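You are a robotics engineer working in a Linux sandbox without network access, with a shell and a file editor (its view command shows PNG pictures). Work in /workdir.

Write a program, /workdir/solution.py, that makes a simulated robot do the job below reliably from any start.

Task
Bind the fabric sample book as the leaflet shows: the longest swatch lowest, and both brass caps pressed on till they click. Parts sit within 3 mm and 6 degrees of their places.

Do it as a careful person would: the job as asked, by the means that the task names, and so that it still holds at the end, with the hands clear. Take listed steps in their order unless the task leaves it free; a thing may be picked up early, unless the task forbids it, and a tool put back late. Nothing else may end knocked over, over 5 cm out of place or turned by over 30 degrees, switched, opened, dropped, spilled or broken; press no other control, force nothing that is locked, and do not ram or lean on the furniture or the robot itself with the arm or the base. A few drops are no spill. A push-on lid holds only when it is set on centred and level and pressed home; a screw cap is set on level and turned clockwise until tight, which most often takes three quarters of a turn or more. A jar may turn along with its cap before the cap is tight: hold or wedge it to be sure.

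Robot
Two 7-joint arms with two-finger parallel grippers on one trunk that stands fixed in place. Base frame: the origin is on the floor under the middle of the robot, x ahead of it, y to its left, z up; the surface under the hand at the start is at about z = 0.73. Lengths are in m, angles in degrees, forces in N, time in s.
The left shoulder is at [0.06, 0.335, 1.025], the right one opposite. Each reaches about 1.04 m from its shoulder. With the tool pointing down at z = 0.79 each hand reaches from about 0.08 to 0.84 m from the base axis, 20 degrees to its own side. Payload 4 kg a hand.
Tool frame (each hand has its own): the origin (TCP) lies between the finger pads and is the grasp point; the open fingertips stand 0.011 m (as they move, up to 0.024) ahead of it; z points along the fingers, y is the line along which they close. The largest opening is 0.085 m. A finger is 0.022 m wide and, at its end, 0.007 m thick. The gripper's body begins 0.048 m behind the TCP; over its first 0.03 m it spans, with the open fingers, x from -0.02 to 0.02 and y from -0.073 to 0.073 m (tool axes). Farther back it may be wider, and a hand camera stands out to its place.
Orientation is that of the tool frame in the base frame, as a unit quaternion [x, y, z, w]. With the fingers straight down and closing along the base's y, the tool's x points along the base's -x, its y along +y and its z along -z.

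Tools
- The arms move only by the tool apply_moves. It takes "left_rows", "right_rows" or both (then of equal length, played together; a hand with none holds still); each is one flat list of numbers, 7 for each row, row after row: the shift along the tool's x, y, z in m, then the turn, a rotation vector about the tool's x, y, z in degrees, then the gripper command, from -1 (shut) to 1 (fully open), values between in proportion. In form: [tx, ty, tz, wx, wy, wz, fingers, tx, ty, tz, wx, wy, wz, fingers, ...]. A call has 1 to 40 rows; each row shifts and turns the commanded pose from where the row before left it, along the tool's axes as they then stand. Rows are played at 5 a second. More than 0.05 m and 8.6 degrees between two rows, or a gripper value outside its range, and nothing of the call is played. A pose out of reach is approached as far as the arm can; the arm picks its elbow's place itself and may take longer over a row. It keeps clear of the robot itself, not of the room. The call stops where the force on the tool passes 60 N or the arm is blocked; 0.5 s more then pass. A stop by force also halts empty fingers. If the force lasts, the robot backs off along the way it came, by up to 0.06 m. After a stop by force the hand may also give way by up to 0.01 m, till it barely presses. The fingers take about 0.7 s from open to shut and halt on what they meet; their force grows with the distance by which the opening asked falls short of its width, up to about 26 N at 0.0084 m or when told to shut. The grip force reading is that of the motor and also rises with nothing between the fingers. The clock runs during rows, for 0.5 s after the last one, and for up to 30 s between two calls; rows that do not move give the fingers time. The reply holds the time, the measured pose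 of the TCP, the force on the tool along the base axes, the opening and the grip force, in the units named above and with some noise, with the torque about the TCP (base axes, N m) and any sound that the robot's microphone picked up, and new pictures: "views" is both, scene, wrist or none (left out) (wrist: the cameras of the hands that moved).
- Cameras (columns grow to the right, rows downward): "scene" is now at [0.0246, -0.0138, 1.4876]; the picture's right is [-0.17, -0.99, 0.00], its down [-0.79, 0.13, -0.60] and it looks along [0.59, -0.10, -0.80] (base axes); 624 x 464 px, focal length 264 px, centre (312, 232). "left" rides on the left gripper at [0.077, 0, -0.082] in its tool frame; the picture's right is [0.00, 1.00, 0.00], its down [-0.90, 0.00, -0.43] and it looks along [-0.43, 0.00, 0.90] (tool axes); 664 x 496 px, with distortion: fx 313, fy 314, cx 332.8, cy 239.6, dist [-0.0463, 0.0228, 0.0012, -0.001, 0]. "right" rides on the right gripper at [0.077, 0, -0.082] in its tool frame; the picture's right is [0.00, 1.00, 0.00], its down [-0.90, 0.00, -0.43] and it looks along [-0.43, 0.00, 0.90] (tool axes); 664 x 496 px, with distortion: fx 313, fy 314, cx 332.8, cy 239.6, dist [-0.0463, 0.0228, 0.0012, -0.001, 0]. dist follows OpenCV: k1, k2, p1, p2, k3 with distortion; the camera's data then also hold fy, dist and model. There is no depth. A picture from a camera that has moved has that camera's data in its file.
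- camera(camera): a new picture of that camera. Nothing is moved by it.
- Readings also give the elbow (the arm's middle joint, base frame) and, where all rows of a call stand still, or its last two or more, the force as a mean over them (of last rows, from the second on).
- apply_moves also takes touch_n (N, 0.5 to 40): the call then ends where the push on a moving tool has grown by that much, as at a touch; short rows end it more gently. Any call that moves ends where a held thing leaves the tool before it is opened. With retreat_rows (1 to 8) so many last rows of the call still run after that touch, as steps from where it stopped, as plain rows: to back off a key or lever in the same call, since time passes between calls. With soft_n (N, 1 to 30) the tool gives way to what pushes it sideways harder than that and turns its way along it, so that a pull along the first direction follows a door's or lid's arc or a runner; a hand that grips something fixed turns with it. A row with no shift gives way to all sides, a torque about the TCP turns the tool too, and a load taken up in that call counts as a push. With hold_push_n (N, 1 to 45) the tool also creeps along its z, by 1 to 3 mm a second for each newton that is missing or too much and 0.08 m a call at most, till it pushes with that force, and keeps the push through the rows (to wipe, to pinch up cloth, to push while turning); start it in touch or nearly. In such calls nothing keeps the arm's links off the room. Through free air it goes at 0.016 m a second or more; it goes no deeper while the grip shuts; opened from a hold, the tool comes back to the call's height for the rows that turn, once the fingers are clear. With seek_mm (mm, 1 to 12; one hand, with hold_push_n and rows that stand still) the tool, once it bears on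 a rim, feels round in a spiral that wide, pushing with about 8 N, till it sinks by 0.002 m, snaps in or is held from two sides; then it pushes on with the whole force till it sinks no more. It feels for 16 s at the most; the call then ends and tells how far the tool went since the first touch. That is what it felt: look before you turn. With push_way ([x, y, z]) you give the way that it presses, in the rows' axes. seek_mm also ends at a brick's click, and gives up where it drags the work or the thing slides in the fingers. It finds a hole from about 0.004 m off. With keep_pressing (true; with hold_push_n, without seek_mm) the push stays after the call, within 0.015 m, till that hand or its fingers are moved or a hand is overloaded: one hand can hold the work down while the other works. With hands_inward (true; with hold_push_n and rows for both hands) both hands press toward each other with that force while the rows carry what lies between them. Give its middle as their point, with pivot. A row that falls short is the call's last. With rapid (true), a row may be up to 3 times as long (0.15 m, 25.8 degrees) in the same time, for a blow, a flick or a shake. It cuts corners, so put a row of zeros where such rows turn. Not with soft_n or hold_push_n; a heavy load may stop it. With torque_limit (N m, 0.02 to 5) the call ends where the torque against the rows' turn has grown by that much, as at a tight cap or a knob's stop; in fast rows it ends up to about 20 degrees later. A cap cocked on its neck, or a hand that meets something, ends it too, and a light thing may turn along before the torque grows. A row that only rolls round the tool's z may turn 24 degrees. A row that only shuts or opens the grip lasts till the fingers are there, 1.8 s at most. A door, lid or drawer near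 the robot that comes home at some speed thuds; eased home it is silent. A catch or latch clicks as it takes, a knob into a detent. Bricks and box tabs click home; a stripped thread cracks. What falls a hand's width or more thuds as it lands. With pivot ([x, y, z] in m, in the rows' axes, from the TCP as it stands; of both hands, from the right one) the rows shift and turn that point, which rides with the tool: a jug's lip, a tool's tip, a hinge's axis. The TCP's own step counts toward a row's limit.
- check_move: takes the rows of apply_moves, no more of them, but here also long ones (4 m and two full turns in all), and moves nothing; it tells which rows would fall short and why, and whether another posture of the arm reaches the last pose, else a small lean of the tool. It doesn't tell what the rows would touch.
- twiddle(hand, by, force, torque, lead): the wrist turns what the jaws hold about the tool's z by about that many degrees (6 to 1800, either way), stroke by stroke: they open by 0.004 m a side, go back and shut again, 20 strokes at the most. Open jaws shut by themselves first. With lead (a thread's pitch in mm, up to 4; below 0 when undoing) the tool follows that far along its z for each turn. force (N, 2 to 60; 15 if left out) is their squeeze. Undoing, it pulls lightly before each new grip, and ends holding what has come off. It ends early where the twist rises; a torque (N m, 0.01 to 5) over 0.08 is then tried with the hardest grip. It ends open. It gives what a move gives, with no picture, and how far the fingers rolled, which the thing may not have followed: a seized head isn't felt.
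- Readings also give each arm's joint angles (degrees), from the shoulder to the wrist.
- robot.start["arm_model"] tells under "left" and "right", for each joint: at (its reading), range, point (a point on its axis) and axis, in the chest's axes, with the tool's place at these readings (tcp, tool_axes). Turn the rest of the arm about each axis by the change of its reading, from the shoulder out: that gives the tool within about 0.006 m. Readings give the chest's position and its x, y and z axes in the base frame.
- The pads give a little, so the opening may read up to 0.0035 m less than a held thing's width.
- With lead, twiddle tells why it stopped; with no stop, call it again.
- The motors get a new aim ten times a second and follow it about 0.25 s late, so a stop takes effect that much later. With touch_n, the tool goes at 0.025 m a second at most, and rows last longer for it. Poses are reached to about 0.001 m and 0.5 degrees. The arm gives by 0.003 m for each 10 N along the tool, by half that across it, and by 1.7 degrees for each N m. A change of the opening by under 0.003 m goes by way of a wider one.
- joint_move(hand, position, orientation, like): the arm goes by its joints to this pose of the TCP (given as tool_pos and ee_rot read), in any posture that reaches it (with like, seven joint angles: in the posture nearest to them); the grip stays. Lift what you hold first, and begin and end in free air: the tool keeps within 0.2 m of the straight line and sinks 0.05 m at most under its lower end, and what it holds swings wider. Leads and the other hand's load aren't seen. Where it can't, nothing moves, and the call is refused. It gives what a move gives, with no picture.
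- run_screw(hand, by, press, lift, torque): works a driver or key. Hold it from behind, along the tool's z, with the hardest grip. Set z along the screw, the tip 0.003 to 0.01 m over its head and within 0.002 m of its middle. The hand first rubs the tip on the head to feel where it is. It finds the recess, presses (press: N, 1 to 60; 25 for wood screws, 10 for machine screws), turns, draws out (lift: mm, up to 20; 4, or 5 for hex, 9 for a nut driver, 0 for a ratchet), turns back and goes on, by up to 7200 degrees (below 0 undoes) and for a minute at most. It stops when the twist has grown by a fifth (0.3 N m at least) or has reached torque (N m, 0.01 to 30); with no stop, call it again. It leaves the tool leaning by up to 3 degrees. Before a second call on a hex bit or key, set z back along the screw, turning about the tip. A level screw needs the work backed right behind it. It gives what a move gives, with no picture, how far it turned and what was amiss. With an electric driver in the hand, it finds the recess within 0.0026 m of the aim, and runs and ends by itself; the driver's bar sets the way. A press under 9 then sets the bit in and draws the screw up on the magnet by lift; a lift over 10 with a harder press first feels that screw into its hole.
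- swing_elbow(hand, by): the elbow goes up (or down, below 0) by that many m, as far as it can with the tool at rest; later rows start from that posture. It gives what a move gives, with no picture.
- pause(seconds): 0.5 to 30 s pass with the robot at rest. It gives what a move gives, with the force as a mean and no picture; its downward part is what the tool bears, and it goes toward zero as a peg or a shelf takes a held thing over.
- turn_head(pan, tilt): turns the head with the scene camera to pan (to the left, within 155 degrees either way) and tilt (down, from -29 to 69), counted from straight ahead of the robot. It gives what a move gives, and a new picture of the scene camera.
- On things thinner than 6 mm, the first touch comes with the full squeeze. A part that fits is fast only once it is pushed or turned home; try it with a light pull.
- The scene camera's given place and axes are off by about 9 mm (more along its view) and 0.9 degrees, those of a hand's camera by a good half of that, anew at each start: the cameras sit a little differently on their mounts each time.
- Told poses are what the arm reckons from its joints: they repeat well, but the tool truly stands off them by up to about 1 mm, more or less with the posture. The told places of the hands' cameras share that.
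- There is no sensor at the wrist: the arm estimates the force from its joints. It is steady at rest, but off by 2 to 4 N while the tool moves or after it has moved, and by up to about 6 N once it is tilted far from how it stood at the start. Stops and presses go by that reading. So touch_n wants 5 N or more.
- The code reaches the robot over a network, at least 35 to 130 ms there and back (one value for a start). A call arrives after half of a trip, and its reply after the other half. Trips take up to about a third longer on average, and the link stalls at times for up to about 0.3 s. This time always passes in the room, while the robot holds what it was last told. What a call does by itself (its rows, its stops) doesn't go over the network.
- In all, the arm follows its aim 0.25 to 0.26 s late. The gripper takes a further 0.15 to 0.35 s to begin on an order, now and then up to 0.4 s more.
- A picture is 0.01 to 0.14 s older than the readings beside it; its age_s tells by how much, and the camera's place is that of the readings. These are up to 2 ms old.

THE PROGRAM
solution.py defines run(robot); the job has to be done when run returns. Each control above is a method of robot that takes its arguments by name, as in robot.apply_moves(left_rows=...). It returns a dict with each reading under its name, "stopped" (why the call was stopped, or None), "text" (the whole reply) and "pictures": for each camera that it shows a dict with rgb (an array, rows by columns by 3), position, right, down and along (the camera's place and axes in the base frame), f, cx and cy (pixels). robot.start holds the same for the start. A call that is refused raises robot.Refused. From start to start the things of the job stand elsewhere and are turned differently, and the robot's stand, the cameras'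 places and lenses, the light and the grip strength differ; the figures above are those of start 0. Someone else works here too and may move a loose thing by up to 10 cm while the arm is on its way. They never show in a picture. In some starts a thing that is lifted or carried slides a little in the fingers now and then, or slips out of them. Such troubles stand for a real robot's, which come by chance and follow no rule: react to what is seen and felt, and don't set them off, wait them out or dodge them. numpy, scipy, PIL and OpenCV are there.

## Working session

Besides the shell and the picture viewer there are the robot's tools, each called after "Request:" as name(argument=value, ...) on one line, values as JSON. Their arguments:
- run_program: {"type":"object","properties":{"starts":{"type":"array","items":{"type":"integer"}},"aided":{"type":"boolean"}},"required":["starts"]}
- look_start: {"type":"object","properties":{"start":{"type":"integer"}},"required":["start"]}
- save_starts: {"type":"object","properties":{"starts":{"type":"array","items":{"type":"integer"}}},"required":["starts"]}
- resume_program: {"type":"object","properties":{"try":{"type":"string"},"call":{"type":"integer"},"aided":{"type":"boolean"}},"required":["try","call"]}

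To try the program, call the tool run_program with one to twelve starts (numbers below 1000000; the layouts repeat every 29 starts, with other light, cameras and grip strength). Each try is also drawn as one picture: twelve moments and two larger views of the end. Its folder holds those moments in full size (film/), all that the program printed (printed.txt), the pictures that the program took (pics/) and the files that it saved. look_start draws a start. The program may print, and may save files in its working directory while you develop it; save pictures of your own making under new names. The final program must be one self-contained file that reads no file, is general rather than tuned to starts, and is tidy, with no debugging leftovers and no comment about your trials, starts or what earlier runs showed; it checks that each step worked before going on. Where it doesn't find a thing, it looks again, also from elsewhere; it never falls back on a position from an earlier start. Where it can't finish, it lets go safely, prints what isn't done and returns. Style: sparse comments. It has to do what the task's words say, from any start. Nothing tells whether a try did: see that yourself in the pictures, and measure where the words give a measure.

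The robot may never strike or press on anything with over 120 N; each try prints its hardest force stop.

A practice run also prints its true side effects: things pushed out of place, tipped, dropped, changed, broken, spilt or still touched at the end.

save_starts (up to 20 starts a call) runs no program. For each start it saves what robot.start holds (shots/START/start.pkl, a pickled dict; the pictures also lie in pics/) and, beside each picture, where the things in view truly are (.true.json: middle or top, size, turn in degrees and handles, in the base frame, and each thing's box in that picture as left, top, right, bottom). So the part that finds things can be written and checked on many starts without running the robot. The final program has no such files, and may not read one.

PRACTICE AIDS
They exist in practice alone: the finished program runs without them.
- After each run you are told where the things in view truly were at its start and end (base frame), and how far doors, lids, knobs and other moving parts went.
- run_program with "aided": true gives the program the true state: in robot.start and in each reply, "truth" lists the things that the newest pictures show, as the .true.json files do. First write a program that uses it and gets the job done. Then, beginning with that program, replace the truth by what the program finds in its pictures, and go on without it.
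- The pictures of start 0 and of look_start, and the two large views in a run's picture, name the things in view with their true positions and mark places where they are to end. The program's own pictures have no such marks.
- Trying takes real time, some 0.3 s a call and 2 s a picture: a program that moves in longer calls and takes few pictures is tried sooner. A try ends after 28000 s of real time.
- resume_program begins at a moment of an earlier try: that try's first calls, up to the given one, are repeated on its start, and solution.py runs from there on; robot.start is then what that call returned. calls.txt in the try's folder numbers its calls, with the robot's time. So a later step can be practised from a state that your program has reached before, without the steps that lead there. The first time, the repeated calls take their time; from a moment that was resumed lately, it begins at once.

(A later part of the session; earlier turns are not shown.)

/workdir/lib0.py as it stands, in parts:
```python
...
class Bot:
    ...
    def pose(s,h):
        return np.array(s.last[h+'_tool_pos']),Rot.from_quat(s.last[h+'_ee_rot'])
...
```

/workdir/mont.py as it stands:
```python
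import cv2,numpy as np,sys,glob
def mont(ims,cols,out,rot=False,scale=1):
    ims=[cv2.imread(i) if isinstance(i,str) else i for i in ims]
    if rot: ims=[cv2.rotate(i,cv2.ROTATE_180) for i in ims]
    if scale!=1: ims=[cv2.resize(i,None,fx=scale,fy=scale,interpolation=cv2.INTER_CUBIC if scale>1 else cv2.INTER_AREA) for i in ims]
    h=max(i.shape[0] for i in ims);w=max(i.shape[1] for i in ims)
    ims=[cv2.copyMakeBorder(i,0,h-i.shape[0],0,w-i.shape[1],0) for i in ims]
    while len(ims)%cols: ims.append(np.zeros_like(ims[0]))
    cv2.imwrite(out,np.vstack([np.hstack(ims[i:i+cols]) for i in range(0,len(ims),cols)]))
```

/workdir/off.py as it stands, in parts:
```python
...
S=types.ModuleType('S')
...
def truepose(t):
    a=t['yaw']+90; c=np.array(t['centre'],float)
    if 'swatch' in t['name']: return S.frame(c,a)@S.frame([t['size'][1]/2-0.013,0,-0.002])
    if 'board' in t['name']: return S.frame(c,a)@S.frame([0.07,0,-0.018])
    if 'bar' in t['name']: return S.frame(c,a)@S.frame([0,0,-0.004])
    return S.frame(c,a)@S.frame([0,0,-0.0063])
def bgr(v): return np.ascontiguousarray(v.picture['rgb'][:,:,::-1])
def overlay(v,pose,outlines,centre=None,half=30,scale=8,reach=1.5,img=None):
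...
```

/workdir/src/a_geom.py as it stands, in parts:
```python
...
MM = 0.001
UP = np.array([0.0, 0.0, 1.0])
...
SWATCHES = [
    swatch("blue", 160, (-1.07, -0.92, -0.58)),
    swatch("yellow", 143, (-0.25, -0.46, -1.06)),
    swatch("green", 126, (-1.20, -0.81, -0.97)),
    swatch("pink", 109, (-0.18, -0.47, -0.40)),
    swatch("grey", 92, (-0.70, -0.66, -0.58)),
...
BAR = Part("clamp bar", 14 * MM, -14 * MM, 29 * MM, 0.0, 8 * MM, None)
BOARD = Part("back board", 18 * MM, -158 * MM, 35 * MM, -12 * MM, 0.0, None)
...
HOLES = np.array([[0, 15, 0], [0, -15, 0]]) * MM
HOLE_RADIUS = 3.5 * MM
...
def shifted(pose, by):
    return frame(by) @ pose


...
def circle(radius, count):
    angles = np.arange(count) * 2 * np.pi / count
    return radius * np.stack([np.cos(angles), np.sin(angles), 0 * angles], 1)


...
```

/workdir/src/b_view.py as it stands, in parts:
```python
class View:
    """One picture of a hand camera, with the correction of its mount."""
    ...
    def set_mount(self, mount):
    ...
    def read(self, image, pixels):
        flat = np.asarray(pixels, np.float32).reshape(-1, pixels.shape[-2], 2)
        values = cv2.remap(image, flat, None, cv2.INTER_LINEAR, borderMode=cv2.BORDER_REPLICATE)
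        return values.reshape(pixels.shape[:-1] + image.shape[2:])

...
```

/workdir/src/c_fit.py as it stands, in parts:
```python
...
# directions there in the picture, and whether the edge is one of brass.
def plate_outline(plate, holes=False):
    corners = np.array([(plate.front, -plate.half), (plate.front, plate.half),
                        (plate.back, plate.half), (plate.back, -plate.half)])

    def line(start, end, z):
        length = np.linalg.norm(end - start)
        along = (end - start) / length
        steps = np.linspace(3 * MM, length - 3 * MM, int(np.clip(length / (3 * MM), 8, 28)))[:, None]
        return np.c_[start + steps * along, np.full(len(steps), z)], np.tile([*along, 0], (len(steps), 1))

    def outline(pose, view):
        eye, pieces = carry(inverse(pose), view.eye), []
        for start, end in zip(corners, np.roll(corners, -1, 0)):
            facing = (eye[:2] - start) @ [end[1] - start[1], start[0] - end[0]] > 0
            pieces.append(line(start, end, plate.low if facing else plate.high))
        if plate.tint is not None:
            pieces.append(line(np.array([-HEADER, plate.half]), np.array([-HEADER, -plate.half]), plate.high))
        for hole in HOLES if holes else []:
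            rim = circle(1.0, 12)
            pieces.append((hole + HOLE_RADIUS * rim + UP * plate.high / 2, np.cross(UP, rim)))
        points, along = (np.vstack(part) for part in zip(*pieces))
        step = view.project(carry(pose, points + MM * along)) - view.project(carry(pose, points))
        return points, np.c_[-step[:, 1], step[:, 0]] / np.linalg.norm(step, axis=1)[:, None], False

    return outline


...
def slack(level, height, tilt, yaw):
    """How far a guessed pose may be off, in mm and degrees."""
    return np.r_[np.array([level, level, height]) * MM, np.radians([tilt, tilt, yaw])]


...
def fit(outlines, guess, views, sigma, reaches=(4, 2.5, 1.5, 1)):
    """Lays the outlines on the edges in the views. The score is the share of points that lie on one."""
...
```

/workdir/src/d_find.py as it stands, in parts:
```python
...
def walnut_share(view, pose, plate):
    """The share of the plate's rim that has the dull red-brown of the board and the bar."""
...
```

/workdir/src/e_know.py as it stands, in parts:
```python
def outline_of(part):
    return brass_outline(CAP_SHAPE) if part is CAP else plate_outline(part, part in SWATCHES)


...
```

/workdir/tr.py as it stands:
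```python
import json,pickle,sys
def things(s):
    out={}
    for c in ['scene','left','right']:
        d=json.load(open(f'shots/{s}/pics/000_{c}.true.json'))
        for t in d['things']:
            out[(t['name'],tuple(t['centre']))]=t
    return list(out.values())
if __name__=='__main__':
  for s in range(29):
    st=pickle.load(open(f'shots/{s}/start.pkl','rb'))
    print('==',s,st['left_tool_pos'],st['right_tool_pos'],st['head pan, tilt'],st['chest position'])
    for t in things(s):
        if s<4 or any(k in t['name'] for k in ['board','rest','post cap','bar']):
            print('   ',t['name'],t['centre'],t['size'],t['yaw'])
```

```bash
cd /workdir && sed -e 's/the force on the tool changed by as much as was asked; the commanded pose now lies on the row.s line, as far along as t/TOUCH/' runs/009_start0/printed.txt | cut -c1-200 | head -120
```

```text
 v1 [4] left survey t=14.5
 v2 [6] left survey t=17.3
 v3 [8] left survey t=21.6
 v4 [10] left survey t=24.7
    adopt left [-1.5  1.3  8.1] [-0.62 -0.31  0.23] table 0.7288 known [('pink', 1), ('blue', 1), ('teal', 1), ('grey', 1), ('yellow', 1), ('clamp', 1), ('post', 1)] board [760.1 -45.2 741.2] [1.3 0. 
  [13] left stop=stopped in row 1 (left hand): TOUCHh [] at [0.6749, -0.0471, 0.7673] F=[-1.3, -1.0, 2.2] w=0.0
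    feel short 6.3 off [-0.7  0.2]
    adopt left [-1.4  1.5  7.6] [-0.58 -0.31  0.2 ] table 0.7293 known [('pink', 1), ('blue', 1), ('teal', 1), ('grey', 1), ('yellow', 1), ('clamp', 1), ('post', 1)] board [760.2 -45.3 741.7] [1.3 0. 
 v5 [17] right survey t=45.2
 v6 [19] right survey t=47.9
 v7 [21] right survey t=52.2
 v8 [23] right survey t=55.3
    adopt right [-3.9 -3.4  5.7] [ 0.18  0.58 -1.28] table 0.7289 known [('pink', 1), ('blue', 1), ('teal', 1), ('grey', 1), ('yellow', 1), ('clamp', 1), ('post', 2), ('red', 1), ('green', 1)] board [
  [26] right stop=stopped in row 1 (right hand): TOUCH [] at [0.6705, -0.0455, 0.766] F=[-1.2, -1.7, 2.6] w=0.0
    feel short 5.5 off [-0.   0.6]
    adopt right [-3.7 -3.   5.2] [ 0.25  0.55 -1.27] table 0.7295 known [('pink', 1), ('blue', 1), ('teal', 1), ('grey', 1), ('yellow', 1), ('clamp', 1), ('post', 2), ('red', 1), ('green', 1)] board [
 v9 [29] right approach t=71.1
 v10 [31] right approach t=72.2
    approach blue swatch right [ 771.  -127.   741.5] [3.6 0.  0. ] ang [ 4. 20.  0.] open 0.066 back 0.033 truth [([0.704, -0.129, 0.744], 2.0, 0)]
    feel short -0.5 off [-0.1  0.1]
 v11 [39] right line_up t=81.7
    see_load slid 1.9 tipped 1.8 at [731.  -44.8 804.4] [ 0.9 -1.  -1.4] truth [([0.664, -0.044, 0.806], -1.0, 2)]
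    find_posts True [763.1 -47.3 741.5] [1.2 0.  0. ]
    feel short -0.3 off [0.1 0.2]
 v12 [42] right enter t=84.2
    see_load slid 3.6 tipped 3.8 at [763.1 -46.5 785.7] [ 1.4 -2.3  1.6] truth [([0.696, -0.047, 0.78], 0.0, 7)]
The blue swatch did not go onto the post; lining it up again.
 v13 [45] right line_up t=86.4
    see_load slid 0.2 tipped 5.2 at [732.9 -47.9 807. ] [ 2.  -5.1  1.3] truth [([0.666, -0.049, 0.804], 1.0, 4)]
    find_posts True [762.9 -46.1 741.5] [1.3 0.  0. ]
    feel short -0.9 off [-0.3 -0.6]
 v14 [50] right enter t=90.7
    see_load slid 0.6 tipped 0.1 at [762.6 -46.5 782.1] [ 1.5 -0.1  1.1] truth [([0.695, -0.047, 0.785], 0.0, 1)]
    feel short 0.7 off [0.2 0.2]
 v15 [55] right look_at_book t=96.8
    find_posts True [763.4 -45.9 741.5] [2.2 0.  0. ]
    misfit 1.5
 v16 [58] left approach t=103.8
 v17 [60] left approach t=105.0
    approach yellow swatch left [784.3 131.5 741.3] [4.2 0.  0. ] ang [ 4. 20.  0.] open 0.066 back 0.033 truth [([0.726, 0.125, 0.744], 4.0, 0)]
    feel short -0.6 off [-0.8 -0. ]
 v18 [66] left line_up t=112.5
    see_load slid 2.2 tipped 2.8 at [731.8 -46.  801.9] [ 2.5 -1.3  2.6] truth [([0.674, -0.05, 0.804], 3.0, 2)]
    find_posts True [762.8 -44.1 741.3] [0.8 0.  0. ]
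    feel short -0.3 off [ 0.  -0.2]
 v19 [72] left enter t=117.9
    see_load slid 1.0 tipped 1.0 at [762.8 -44.5 782.8] [ 1.8 -0.1  3.3] truth [([0.705, -0.048, 0.785], 2.0, 2)]
    feel short 0.1 off [0.7 0.1]
 v20 [77] left look_at_book t=123.5
    find_posts True [763.2 -44.5 741.3] [1.1 0.  0. ]
    misfit 1.4
 v21 [80] right approach t=129.7
 v22 [82] right approach t=130.8
    approach green swatch right [ 615.1 -209.   741.5] [3.5 0.  0. ] ang [ 3. 20. -0.] open 0.066 back 0.033 truth [([0.565, -0.211, 0.744], 2.0, 0)]
    feel short 0.1 off [ 0.  -0.1]
 v23 [88] right line_up t=138.6
    see_load slid 2.8 tipped 1.6 at [733.1 -46.9 801.8] [ 1.  -1.4 -0.1] truth [([0.683, -0.046, 0.803], 0.0, 1)]
    find_posts True [764.4 -45.3 741.5] [1. 0. 0.]
    feel short 0.6 off [ 0.3 -1.1]
 v24 [93] right enter t=143.0
    see_load slid 5.5 tipped 4.2 at [764.2 -45.3 788.4] [ 1.8 -3.8  1.1] truth [([0.714, -0.045, 0.783], 0.0, 9)]
The green swatch did not go onto the post; lining it up again.
 v25 [96] right line_up t=145.1
    see_load slid 0.9 tipped 6.1 at [735.7 -45.4 805.2] [ 1.  -6.   1.6] truth [([0.685, -0.045, 0.802], 0.0, 5)]
    find_posts True [764.6 -44.4 741.5] [2.2 0.  0. ]
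  [99] right stop=stopped in row 1 (right hand): the held thing left the tool; the commanded pose is now the measured one [] at [0.7327, -0.0436, 0.8043] F=[-0.8, -0.6, 1.3] w=0.0455
Trying again to put the green swatch on the posts: the green swatch slipped out of the fingers.
  [100] right stop=stopped in row 1 (right hand): the held thing left the tool; the commanded pose is now the measured one [] at [0.7326, -0.0438, 0.8039] F=[-2.2, -0.3, 1.8] w=0.0455
While making room: the right arm did not get where it should.
 v26 [103] right look_at_book t=153.2
    find_posts True [764.3 -44.  741.5] [2.9 0.  0. ]
    misfit 1.7
 v27 [106] left approach t=159.8
    approach pink swatch left [616.5  43.5 741.3] [4.3 0.  0. ] ang [ 4. 20.  0.] open 0.066 back 0.033 truth [([0.575, 0.038, 0.744], 4.0, 0)]
    feel short 0.5 off [0.2 1.1]
 v28 [112] left line_up t=167.6
    see_load slid 3.3 tipped 2.8 at [733.  -44.  803.5] [ 3.6 -1.3  2.3] truth [([0.692, -0.048, 0.805], 4.0, 1)]
    find_posts True [764.3 -42.6 741.3] [2.1 0.  0. ]
    feel short 1.0 off [ 0.6 -0.5]
 v29 [117] left enter t=172.6
    see_load slid 0.5 tipped 1.0 at [764.4 -43.3 783.3] [ 3.1 -0.4  3. ] truth [([0.723, -0.047, 0.786], 3.0, 1)]
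    feel short -0.9 off [-0.2  0.5]
 v30 [122] left look_at_book t=179.1
    find_posts True [764.3 -42.6 741.3] [2. 0. 0.]
    misfit 0.9
 v31 [124] left approach t=181.3
 v32 [126] left approach t=182.4
    approach grey swatch left [594.1 117.2 741.3] [3.9 0.  0. ] ang [ 4. 20.  0.] open 0.066 back 0.033 truth [([0.562, 0.113, 0.744], 4.0, 0), ([0.715, -0.485, 0.76], 0.0, 0)]
    feel short -0.6 off [-0.3  0.6]
 v33 [132] left line_up t=190.0
    see_load slid 2.2 tipped 2.8 at [733.6 -42.8 805.2] [ 1.9 -0.8  2.4] truth [([0.701, -0.045, 0.807], 2.0, 2)]
    find_posts True [765.  -43.  741.3] [1.6 0.  0. ]
  [137] left stop=stopped in row 1 (left hand): TOUCHh [] at [0.7305, -0.0452, 0.8067] F=[-1.5, -0.6, -1.1] w=0.05
    feel short 5.5 off [-0.2 -0.4]
 v34 [138] left enter t=195.6
    see_load slid 1.2 tipped 1.5 at [764.9 -42.8 789. ] [ 2.7 -1.5  2.8] truth [([0.732, -0.046, 0.79], 3.0, 2)]
The grey swatch did not go onto the post; lining it up again.
 v35 [141] left line_up t=197.7
    see_load slid 0.3 tipped 1.3 at [734.2 -43.3 804.3] [ 2.4 -0.3  1.4] truth [([0.702, -0.046, 0.807], 2.0, 1)]
    find_posts True [765.  -42.5 741.3] [0.9 0.  0. ]
    feel short -0.8 off [-0.7 -0.2]
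 v36 [145] left enter t=201.0
    see_load slid 0.4 tipped 1.0 at [764.4 -42.8 781.9] [1.1 0.2 3. ] truth [([0.732, -0.045, 0.784], 1.0, 2)]
    feel short -0.1 off [ 0.4 -0.4]
 v37 [150] left look_at_book t=206.0
    find_posts True [765.2 -43.6 741.3] [1.2 0.  0. ]
    misfit 1.9
 v38 [153] right approach t=213.3
 v39 [155] right approach t=214.4
    approach red swatch right [ 729.6 -205.2  741.5] [3.5 0.  0. ] ang [ 3. 20.  0.] open 0.066 back 0.033 truth [([0.705, -0.205, 0.744], 2.0, 0)]
    feel short -0.0 off [-0.4  0.4]
 v40 [161] right line_up t=222.2
    see_load slid 2.0 tipped 2.4 at [734.3 -44.2 802.1] [1.7 1.6 1.1] truth [([0.709, -0.044, 0.803], 1.0, 2)]
    find_posts True [766.2 -42.9 741.5] [2.4 0.  0. ]
  [164] right stop=stopped in row 1 (right hand): TOUCH [] at [0.7316, -0.0448, 0.8069] F=[-0.9, -0.2, 1.7] w=0.05
    feel short 3.7 off [ 0.4 -0.6]
 v41 [165] right enter t=225.9
    see_load slid 3.5 tipped 3.2 at [766.3 -43.3 789.8] [ 3.5 -3.1  0.1] truth [([0.742, -0.044, 0.788], 2.0, 8)]
The red swatch did not go onto the post; lining it up again.
 v42 [168] right line_up t=228.0
```

View /workdir/runs/009_start0/film.png

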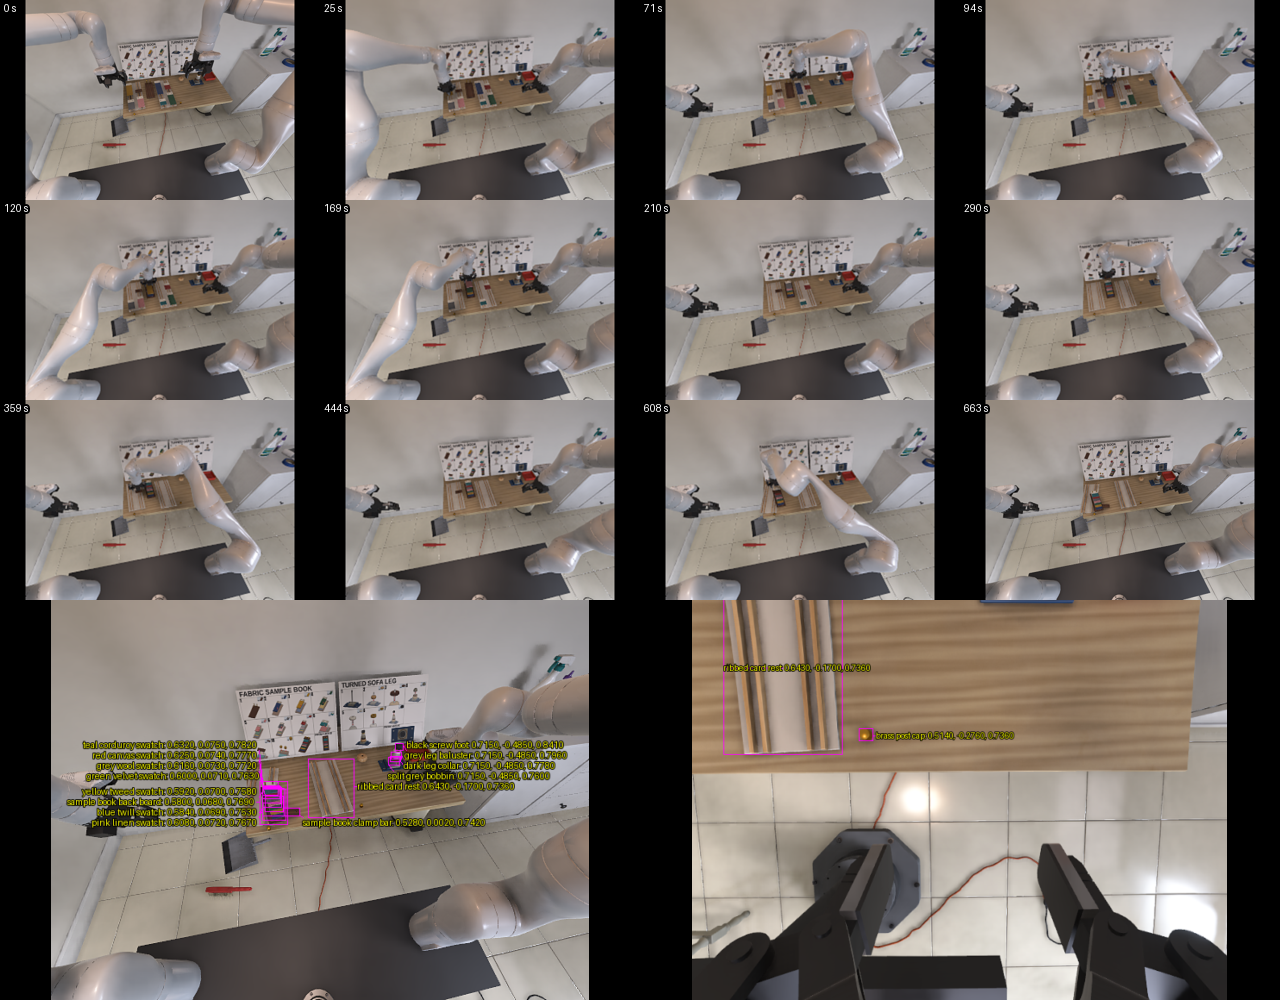

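```bash
cd /workdir && cat >> off.py <<'E'
def loadv(run,n):
    d=pickle.load(open(glob.glob(f'/workdir/runs/{run}_*/v{n:03d}.pkl')[0],'rb')); p=dict(d['pic']); p['rgb']=cv2.imdecode(d['png'],1)
    v=S.View(p,d['tool'],d['width'],d['mount']); v.d=d; return v
def part(name): return [p for p in S.LAYERS+[S.CAP,S.BOARD] if name in p.name][0]
def dd(P): return f"{np.round(P[:3,3]*1000,1)} {np.round(Rotation.from_matrix(P[:3,:3]).as_euler('ZYX',degrees=True),1)}"
np.set_printoptions(suppress=True)
E
cat > show.py <<'E'
from off import *
run=sys.argv[1]; ns=[int(a) for a in sys.argv[2].split(',')]; crop=len(sys.argv)>3
ims=[]
for n in ns:
    v=loadv(run,n); im=cv2.rotate(bgr(v),cv2.ROTATE_180)
    if crop: im=np.ascontiguousarray(im[110:400,150:510])
    cv2.putText(im,f"{n} {v.d['who']}",(4,16),0,0.6,(0,255,0),2); ims.append(im)
mont(ims,min(len(ims),4 if crop else 3),'v/a.png',scale=1 if crop or len(ims)<3 else 0.75)
E
cat > log.sh <<'E'
#!/bin/bash
sed -e 's/stopped in row [0-9]* ([a-z]* hand): //; s/the force on the tool changed by as much as was asked[^[]*/TOUCH /; s/; the commanded pose[^[]*/ /' /workdir/runs/$1_*/printed.txt | cut -c1-${2:-170}
E
chmod +x log.sh; ./log.sh 009 | awk '/approach clamp bar/{f=1} f' | head -48
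```

```text
    approach clamp bar right [688.   47.9 729.5] [5.5 0.  0. ] ang [ 5. 20. -0.] open 0.074 back 0.000 truth [([0.692, 0.047, 0.746], 4.0, 0)]
    feel short 0.5 off [-1.1 -0.1]
 v53 [213] right line_up t=275.1
    see_load slid 10.4 tipped 2.6 at [739.5 -45.  809.1] [ 6.6  2.3 -0.5] truth [([0.74, -0.044, 0.816], 5.0, 1)]
    find_posts True [765.4 -43.5 741.5] [4.2 0.  0. ]
  [218] right stop=TOUCH [] at [0.7605, -0.0433, 0.8011] F=[-0.8, 0.6, 0.9] w=0.058
    feel short 2.0 off [ 0.2 -0.3]
 v54 [219] right enter t=280.9
    see_load slid 7.6 tipped 1.9 at [768.1 -43.3 791.6] [ 4.2  1.2 -2.1] truth [([0.766, -0.043, 0.791], 3.0, 2)]
The clamp bar did not go onto the post; lining it up again.
 v55 [222] right line_up t=283.1
    see_load slid 6.5 tipped 3.9 at [732.6 -46.4 810.3] [ 3.3 -3.5 -1. ] truth [([0.733, -0.046, 0.816], 2.0, 3)]
    find_posts True [766.3 -42.4 741.5] [5.7 0.  0. ]
  [227] right stop=TOUCH [] at [0.7615, -0.0427, 0.8026] F=[-1.3, -0.7, 0.8] w=0.058
    feel short 4.2 off [ 0.2 -0.5]
 v56 [228] right enter t=288.9
    see_load slid 6.4 tipped 2.5 at [769.1 -42.8 792.6] [4.2 1.8 0.1] truth [([0.767, -0.042, 0.793], 4.0, 1)]
The clamp bar did not go onto the post; lining it up again.
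 v57 [231] right line_up t=291.3
    see_load slid 5.8 tipped 5.7 at [734.  -45.7 811.2] [ 7.  -5.2 -1. ] truth [([0.734, -0.045, 0.816], 5.0, 2)]
    find_posts True [765.4 -43.3 741.5] [4.7 0.  0. ]
    feel short -1.2 off [0.1 0.1]
 v58 [234] right enter t=293.9
    see_load slid 5.7 tipped 6.7 at [768.3 -42.6 786.2] [ 4.8  6.7 -3.3] truth [([0.766, -0.043, 0.787], 3.0, 4)]
The clamp bar did not go onto the post; lining it up again.
 v59 [237] right line_up t=297.3
    see_load slid 6.0 tipped 5.1 at [733.3 -45.3 811.3] [ 2.8 -4.3 -0.1] truth [([0.734, -0.045, 0.817], 1.0, 2)]
    find_posts False [765.4 -43.3 741.5] [4.7 0.  0. ]
    feel short -0.5 off [-0.4 -0.4]
 v60 [243] right search t=306.6
 v61 [245] right search t=308.4
Trying again to put the clamp bar on the posts: the board had moved.
 v62 [247] right approach t=310.6
 v63 [249] right approach t=311.7
    approach clamp bar right [688.7  46.3 741.5] [5.4 0.  0. ] ang [ 5. 20. -0.] open 0.074 back 0.000 truth [([0.689, 0.047, 0.746], 4.0, 0)]
    feel short -0.1 off [-0.2  0.4]
 v64 [255] right line_up t=319.6
    see_load slid 2.1 tipped 2.0 at [737.1 -41.6 803.1] [ 5.7 -0.5  1.3] truth [([0.738, -0.042, 0.81], 5.0, 0)]
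    find_posts True [765.7 -43.3 741.5] [3.9 0.  0. ]
    feel short 2.6 off [-0.  1.]
 v65 [260] right enter t=323.9
    see_load slid 9.2 tipped 1.8 at [769.7 -42.4 793.2] [3.8 0.8 2.1] truth [([0.766, -0.043, 0.792], 4.0, 1)]
The clamp bar did not go onto the post; lining it up again.
 v66 [263] right line_up t=326.0
    see_load slid 5.5 tipped 9.5 at [733.7 -46.4 807.3] [ 5.6 -9.4  0.4] truth [([0.733, -0.046, 0.81], 4.0, 0)]
    find_posts True [765.4 -43.4 741.5] [4.2 0.  0. ]
 v67 [265] right line_up t=327.4
    see_load slid 0.4 tipped 0.7 at [735.6 -45.3 805.9] [4.6 0.6 0.3] truth [([0.735, -0.045, 0.809], 3.0, 9)]
```

```bash
cd /workdir && cat > t6.py <<'E'
from off import *
ims=[]
for n in (52,53,54,55,59,63,64,65):
    v=loadv('009',n); t=[t for t in v.d['truth'] if 'bar' in t['name']][0]; P=truepose(t)
    o=[S.plate_outline(S.BAR)]
    ims.append(cv2.rotate(overlay(v,P,[],P[:3,3]+[0.008,0,0],100,2),cv2.ROTATE_180))
mont(ims,4,'v/a.png')
E
python t6.py
```

```text
(no output)
```

View /workdir/v/a.png

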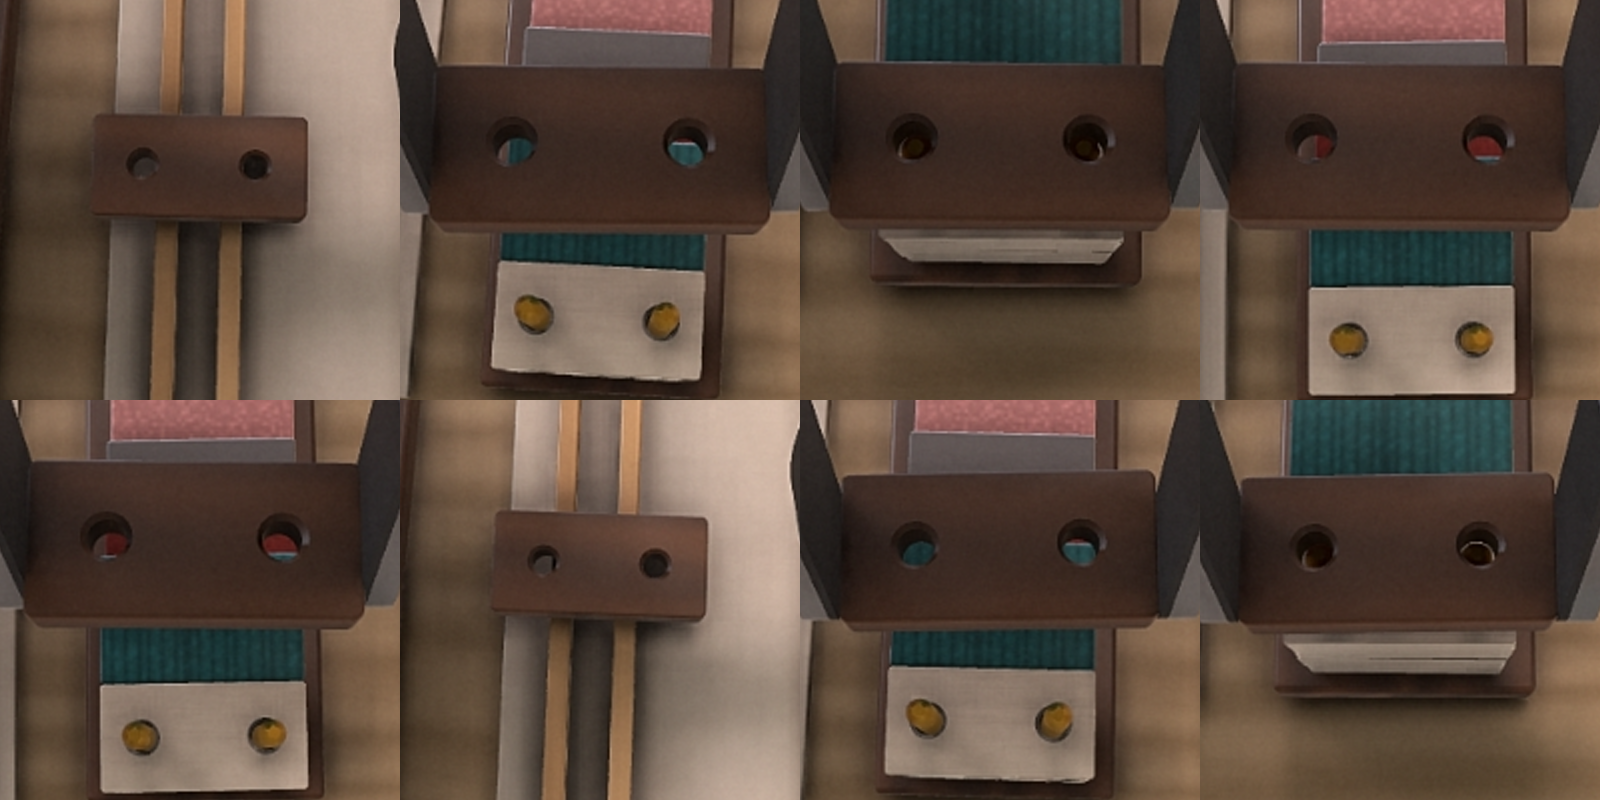

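```bash
cd /workdir && python - <<'E'
p='src/c_fit.py'; s=open(p).read()
s=s.replace("def plate_outline(plate, holes=False):","def plate_outline(plate):")
s=s.replace("""        for hole in HOLES if holes else []:
            rim = circle(1.0, 12)
            pieces.append((hole + HOLE_RADIUS * rim + UP * plate.high / 2, np.cross(UP, rim)))
""","""        # A hole shows by its bore in white card, and by its chamfer in dark wood.
        rim = circle(1.0, 12)
        ring = 4.5 * MM * rim + UP * plate.high if plate is BAR else HOLE_RADIUS * rim + UP * plate.high / 2
        pieces += [(hole + ring, np.cross(UP, rim)) for hole in HOLES if plate is not BOARD]
""")
open(p,'w').write(s)
p='src/e_know.py'; s=open(p).read()
s=s.replace("plate_outline(part, part in SWATCHES)","plate_outline(part)")
open(p,'w').write(s)
E
cat > t6.py <<'E'
from off import *
ims=[]
for n in (51,52,53,54,55,59,63,64,65,66,125,126):
    v=loadv('009',n); t=[t for t in v.d['truth'] if 'bar' in t['name']][0]; P=truepose(t)
    if v.d['load']: v.width+=0.004; v.set_mount(v.d['mount'])
    o=[S.plate_outline(S.BAR)]
    f=S.fit(o,S.shifted(P,[0.001,0.002,-0.003]),[v],S.slack(3,4,2,2)); print(n,dd(f.pose),dd(P),t['tilt'],round(f.score,2),f.count,S.walnut_share(v,f.pose,S.BAR))
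    ims.append(cv2.rotate(overlay(v,f.pose,o,P[:3,3],100,2),cv2.ROTATE_180)[80:320])
mont(ims,4,'v/a.png')
E
python t6.py
```

```text
51 [692.4  46.3 740.4] [5.5 0.  0.6] [692.  47. 742.] [4. 0. 0.] 0 0.75 80 1.0
52 [692.   46.5 740.4] [5.5 0.  0.6] [692.  47. 742.] [4. 0. 0.] 0 0.74 80 1.0
53 [740.1 -44.6 810.4] [ 6.6 -2.  -0.5] [740. -44. 812.] [5. 0. 0.] 1 0.89 65 1.0
54 [768.2 -43.6 791.7] [ 3.9 -0.4 -0.3] [766. -43. 787.] [3. 0. 0.] 2 0.67 63 1.0
55 [732.4 -46.7 809.8] [ 2.9 -1.8 -0.1] [733. -46. 812.] [2. 0. 0.] 3 0.83 65 1.0
59 [733.  -46.  810.6] [ 2.5 -1.5  0.7] [734. -45. 813.] [1. 0. 0.] 2 0.81 68 1.0
63 [688.7  46.3 741.1] [ 5.1 -0.   0.1] [689.  47. 742.] [4. 0. 0.] 0 0.76 80 1.0
64 [737.3 -42.3 803.3] [ 5.9 -0.7  0.8] [738. -42. 806.] [5. 0. 0.] 0 0.76 79 1.0
65 [770.1 -42.5 794.1] [ 4.  -0.6  0.6] [766. -43. 788.] [4. 0. 0.] 1 0.68 63 1.0
66 [731.9 -46.8 803.6] [ 5.6 -0.2  0.8] [733. -46. 806.] [4. 0. 0.] 0 0.73 79 1.0
125 [764.5 -37.5 790.6] [5.6 1.8 0.9] [759. -40. 782.] [5. 0. 0.] 9 0.66 64 0.5555555555555556
126 [723.9 -42.6 803.4] [7.6 0.7 0.8] [724. -42. 804.] [7. 0. 0.] 4 0.88 75 1.0
```

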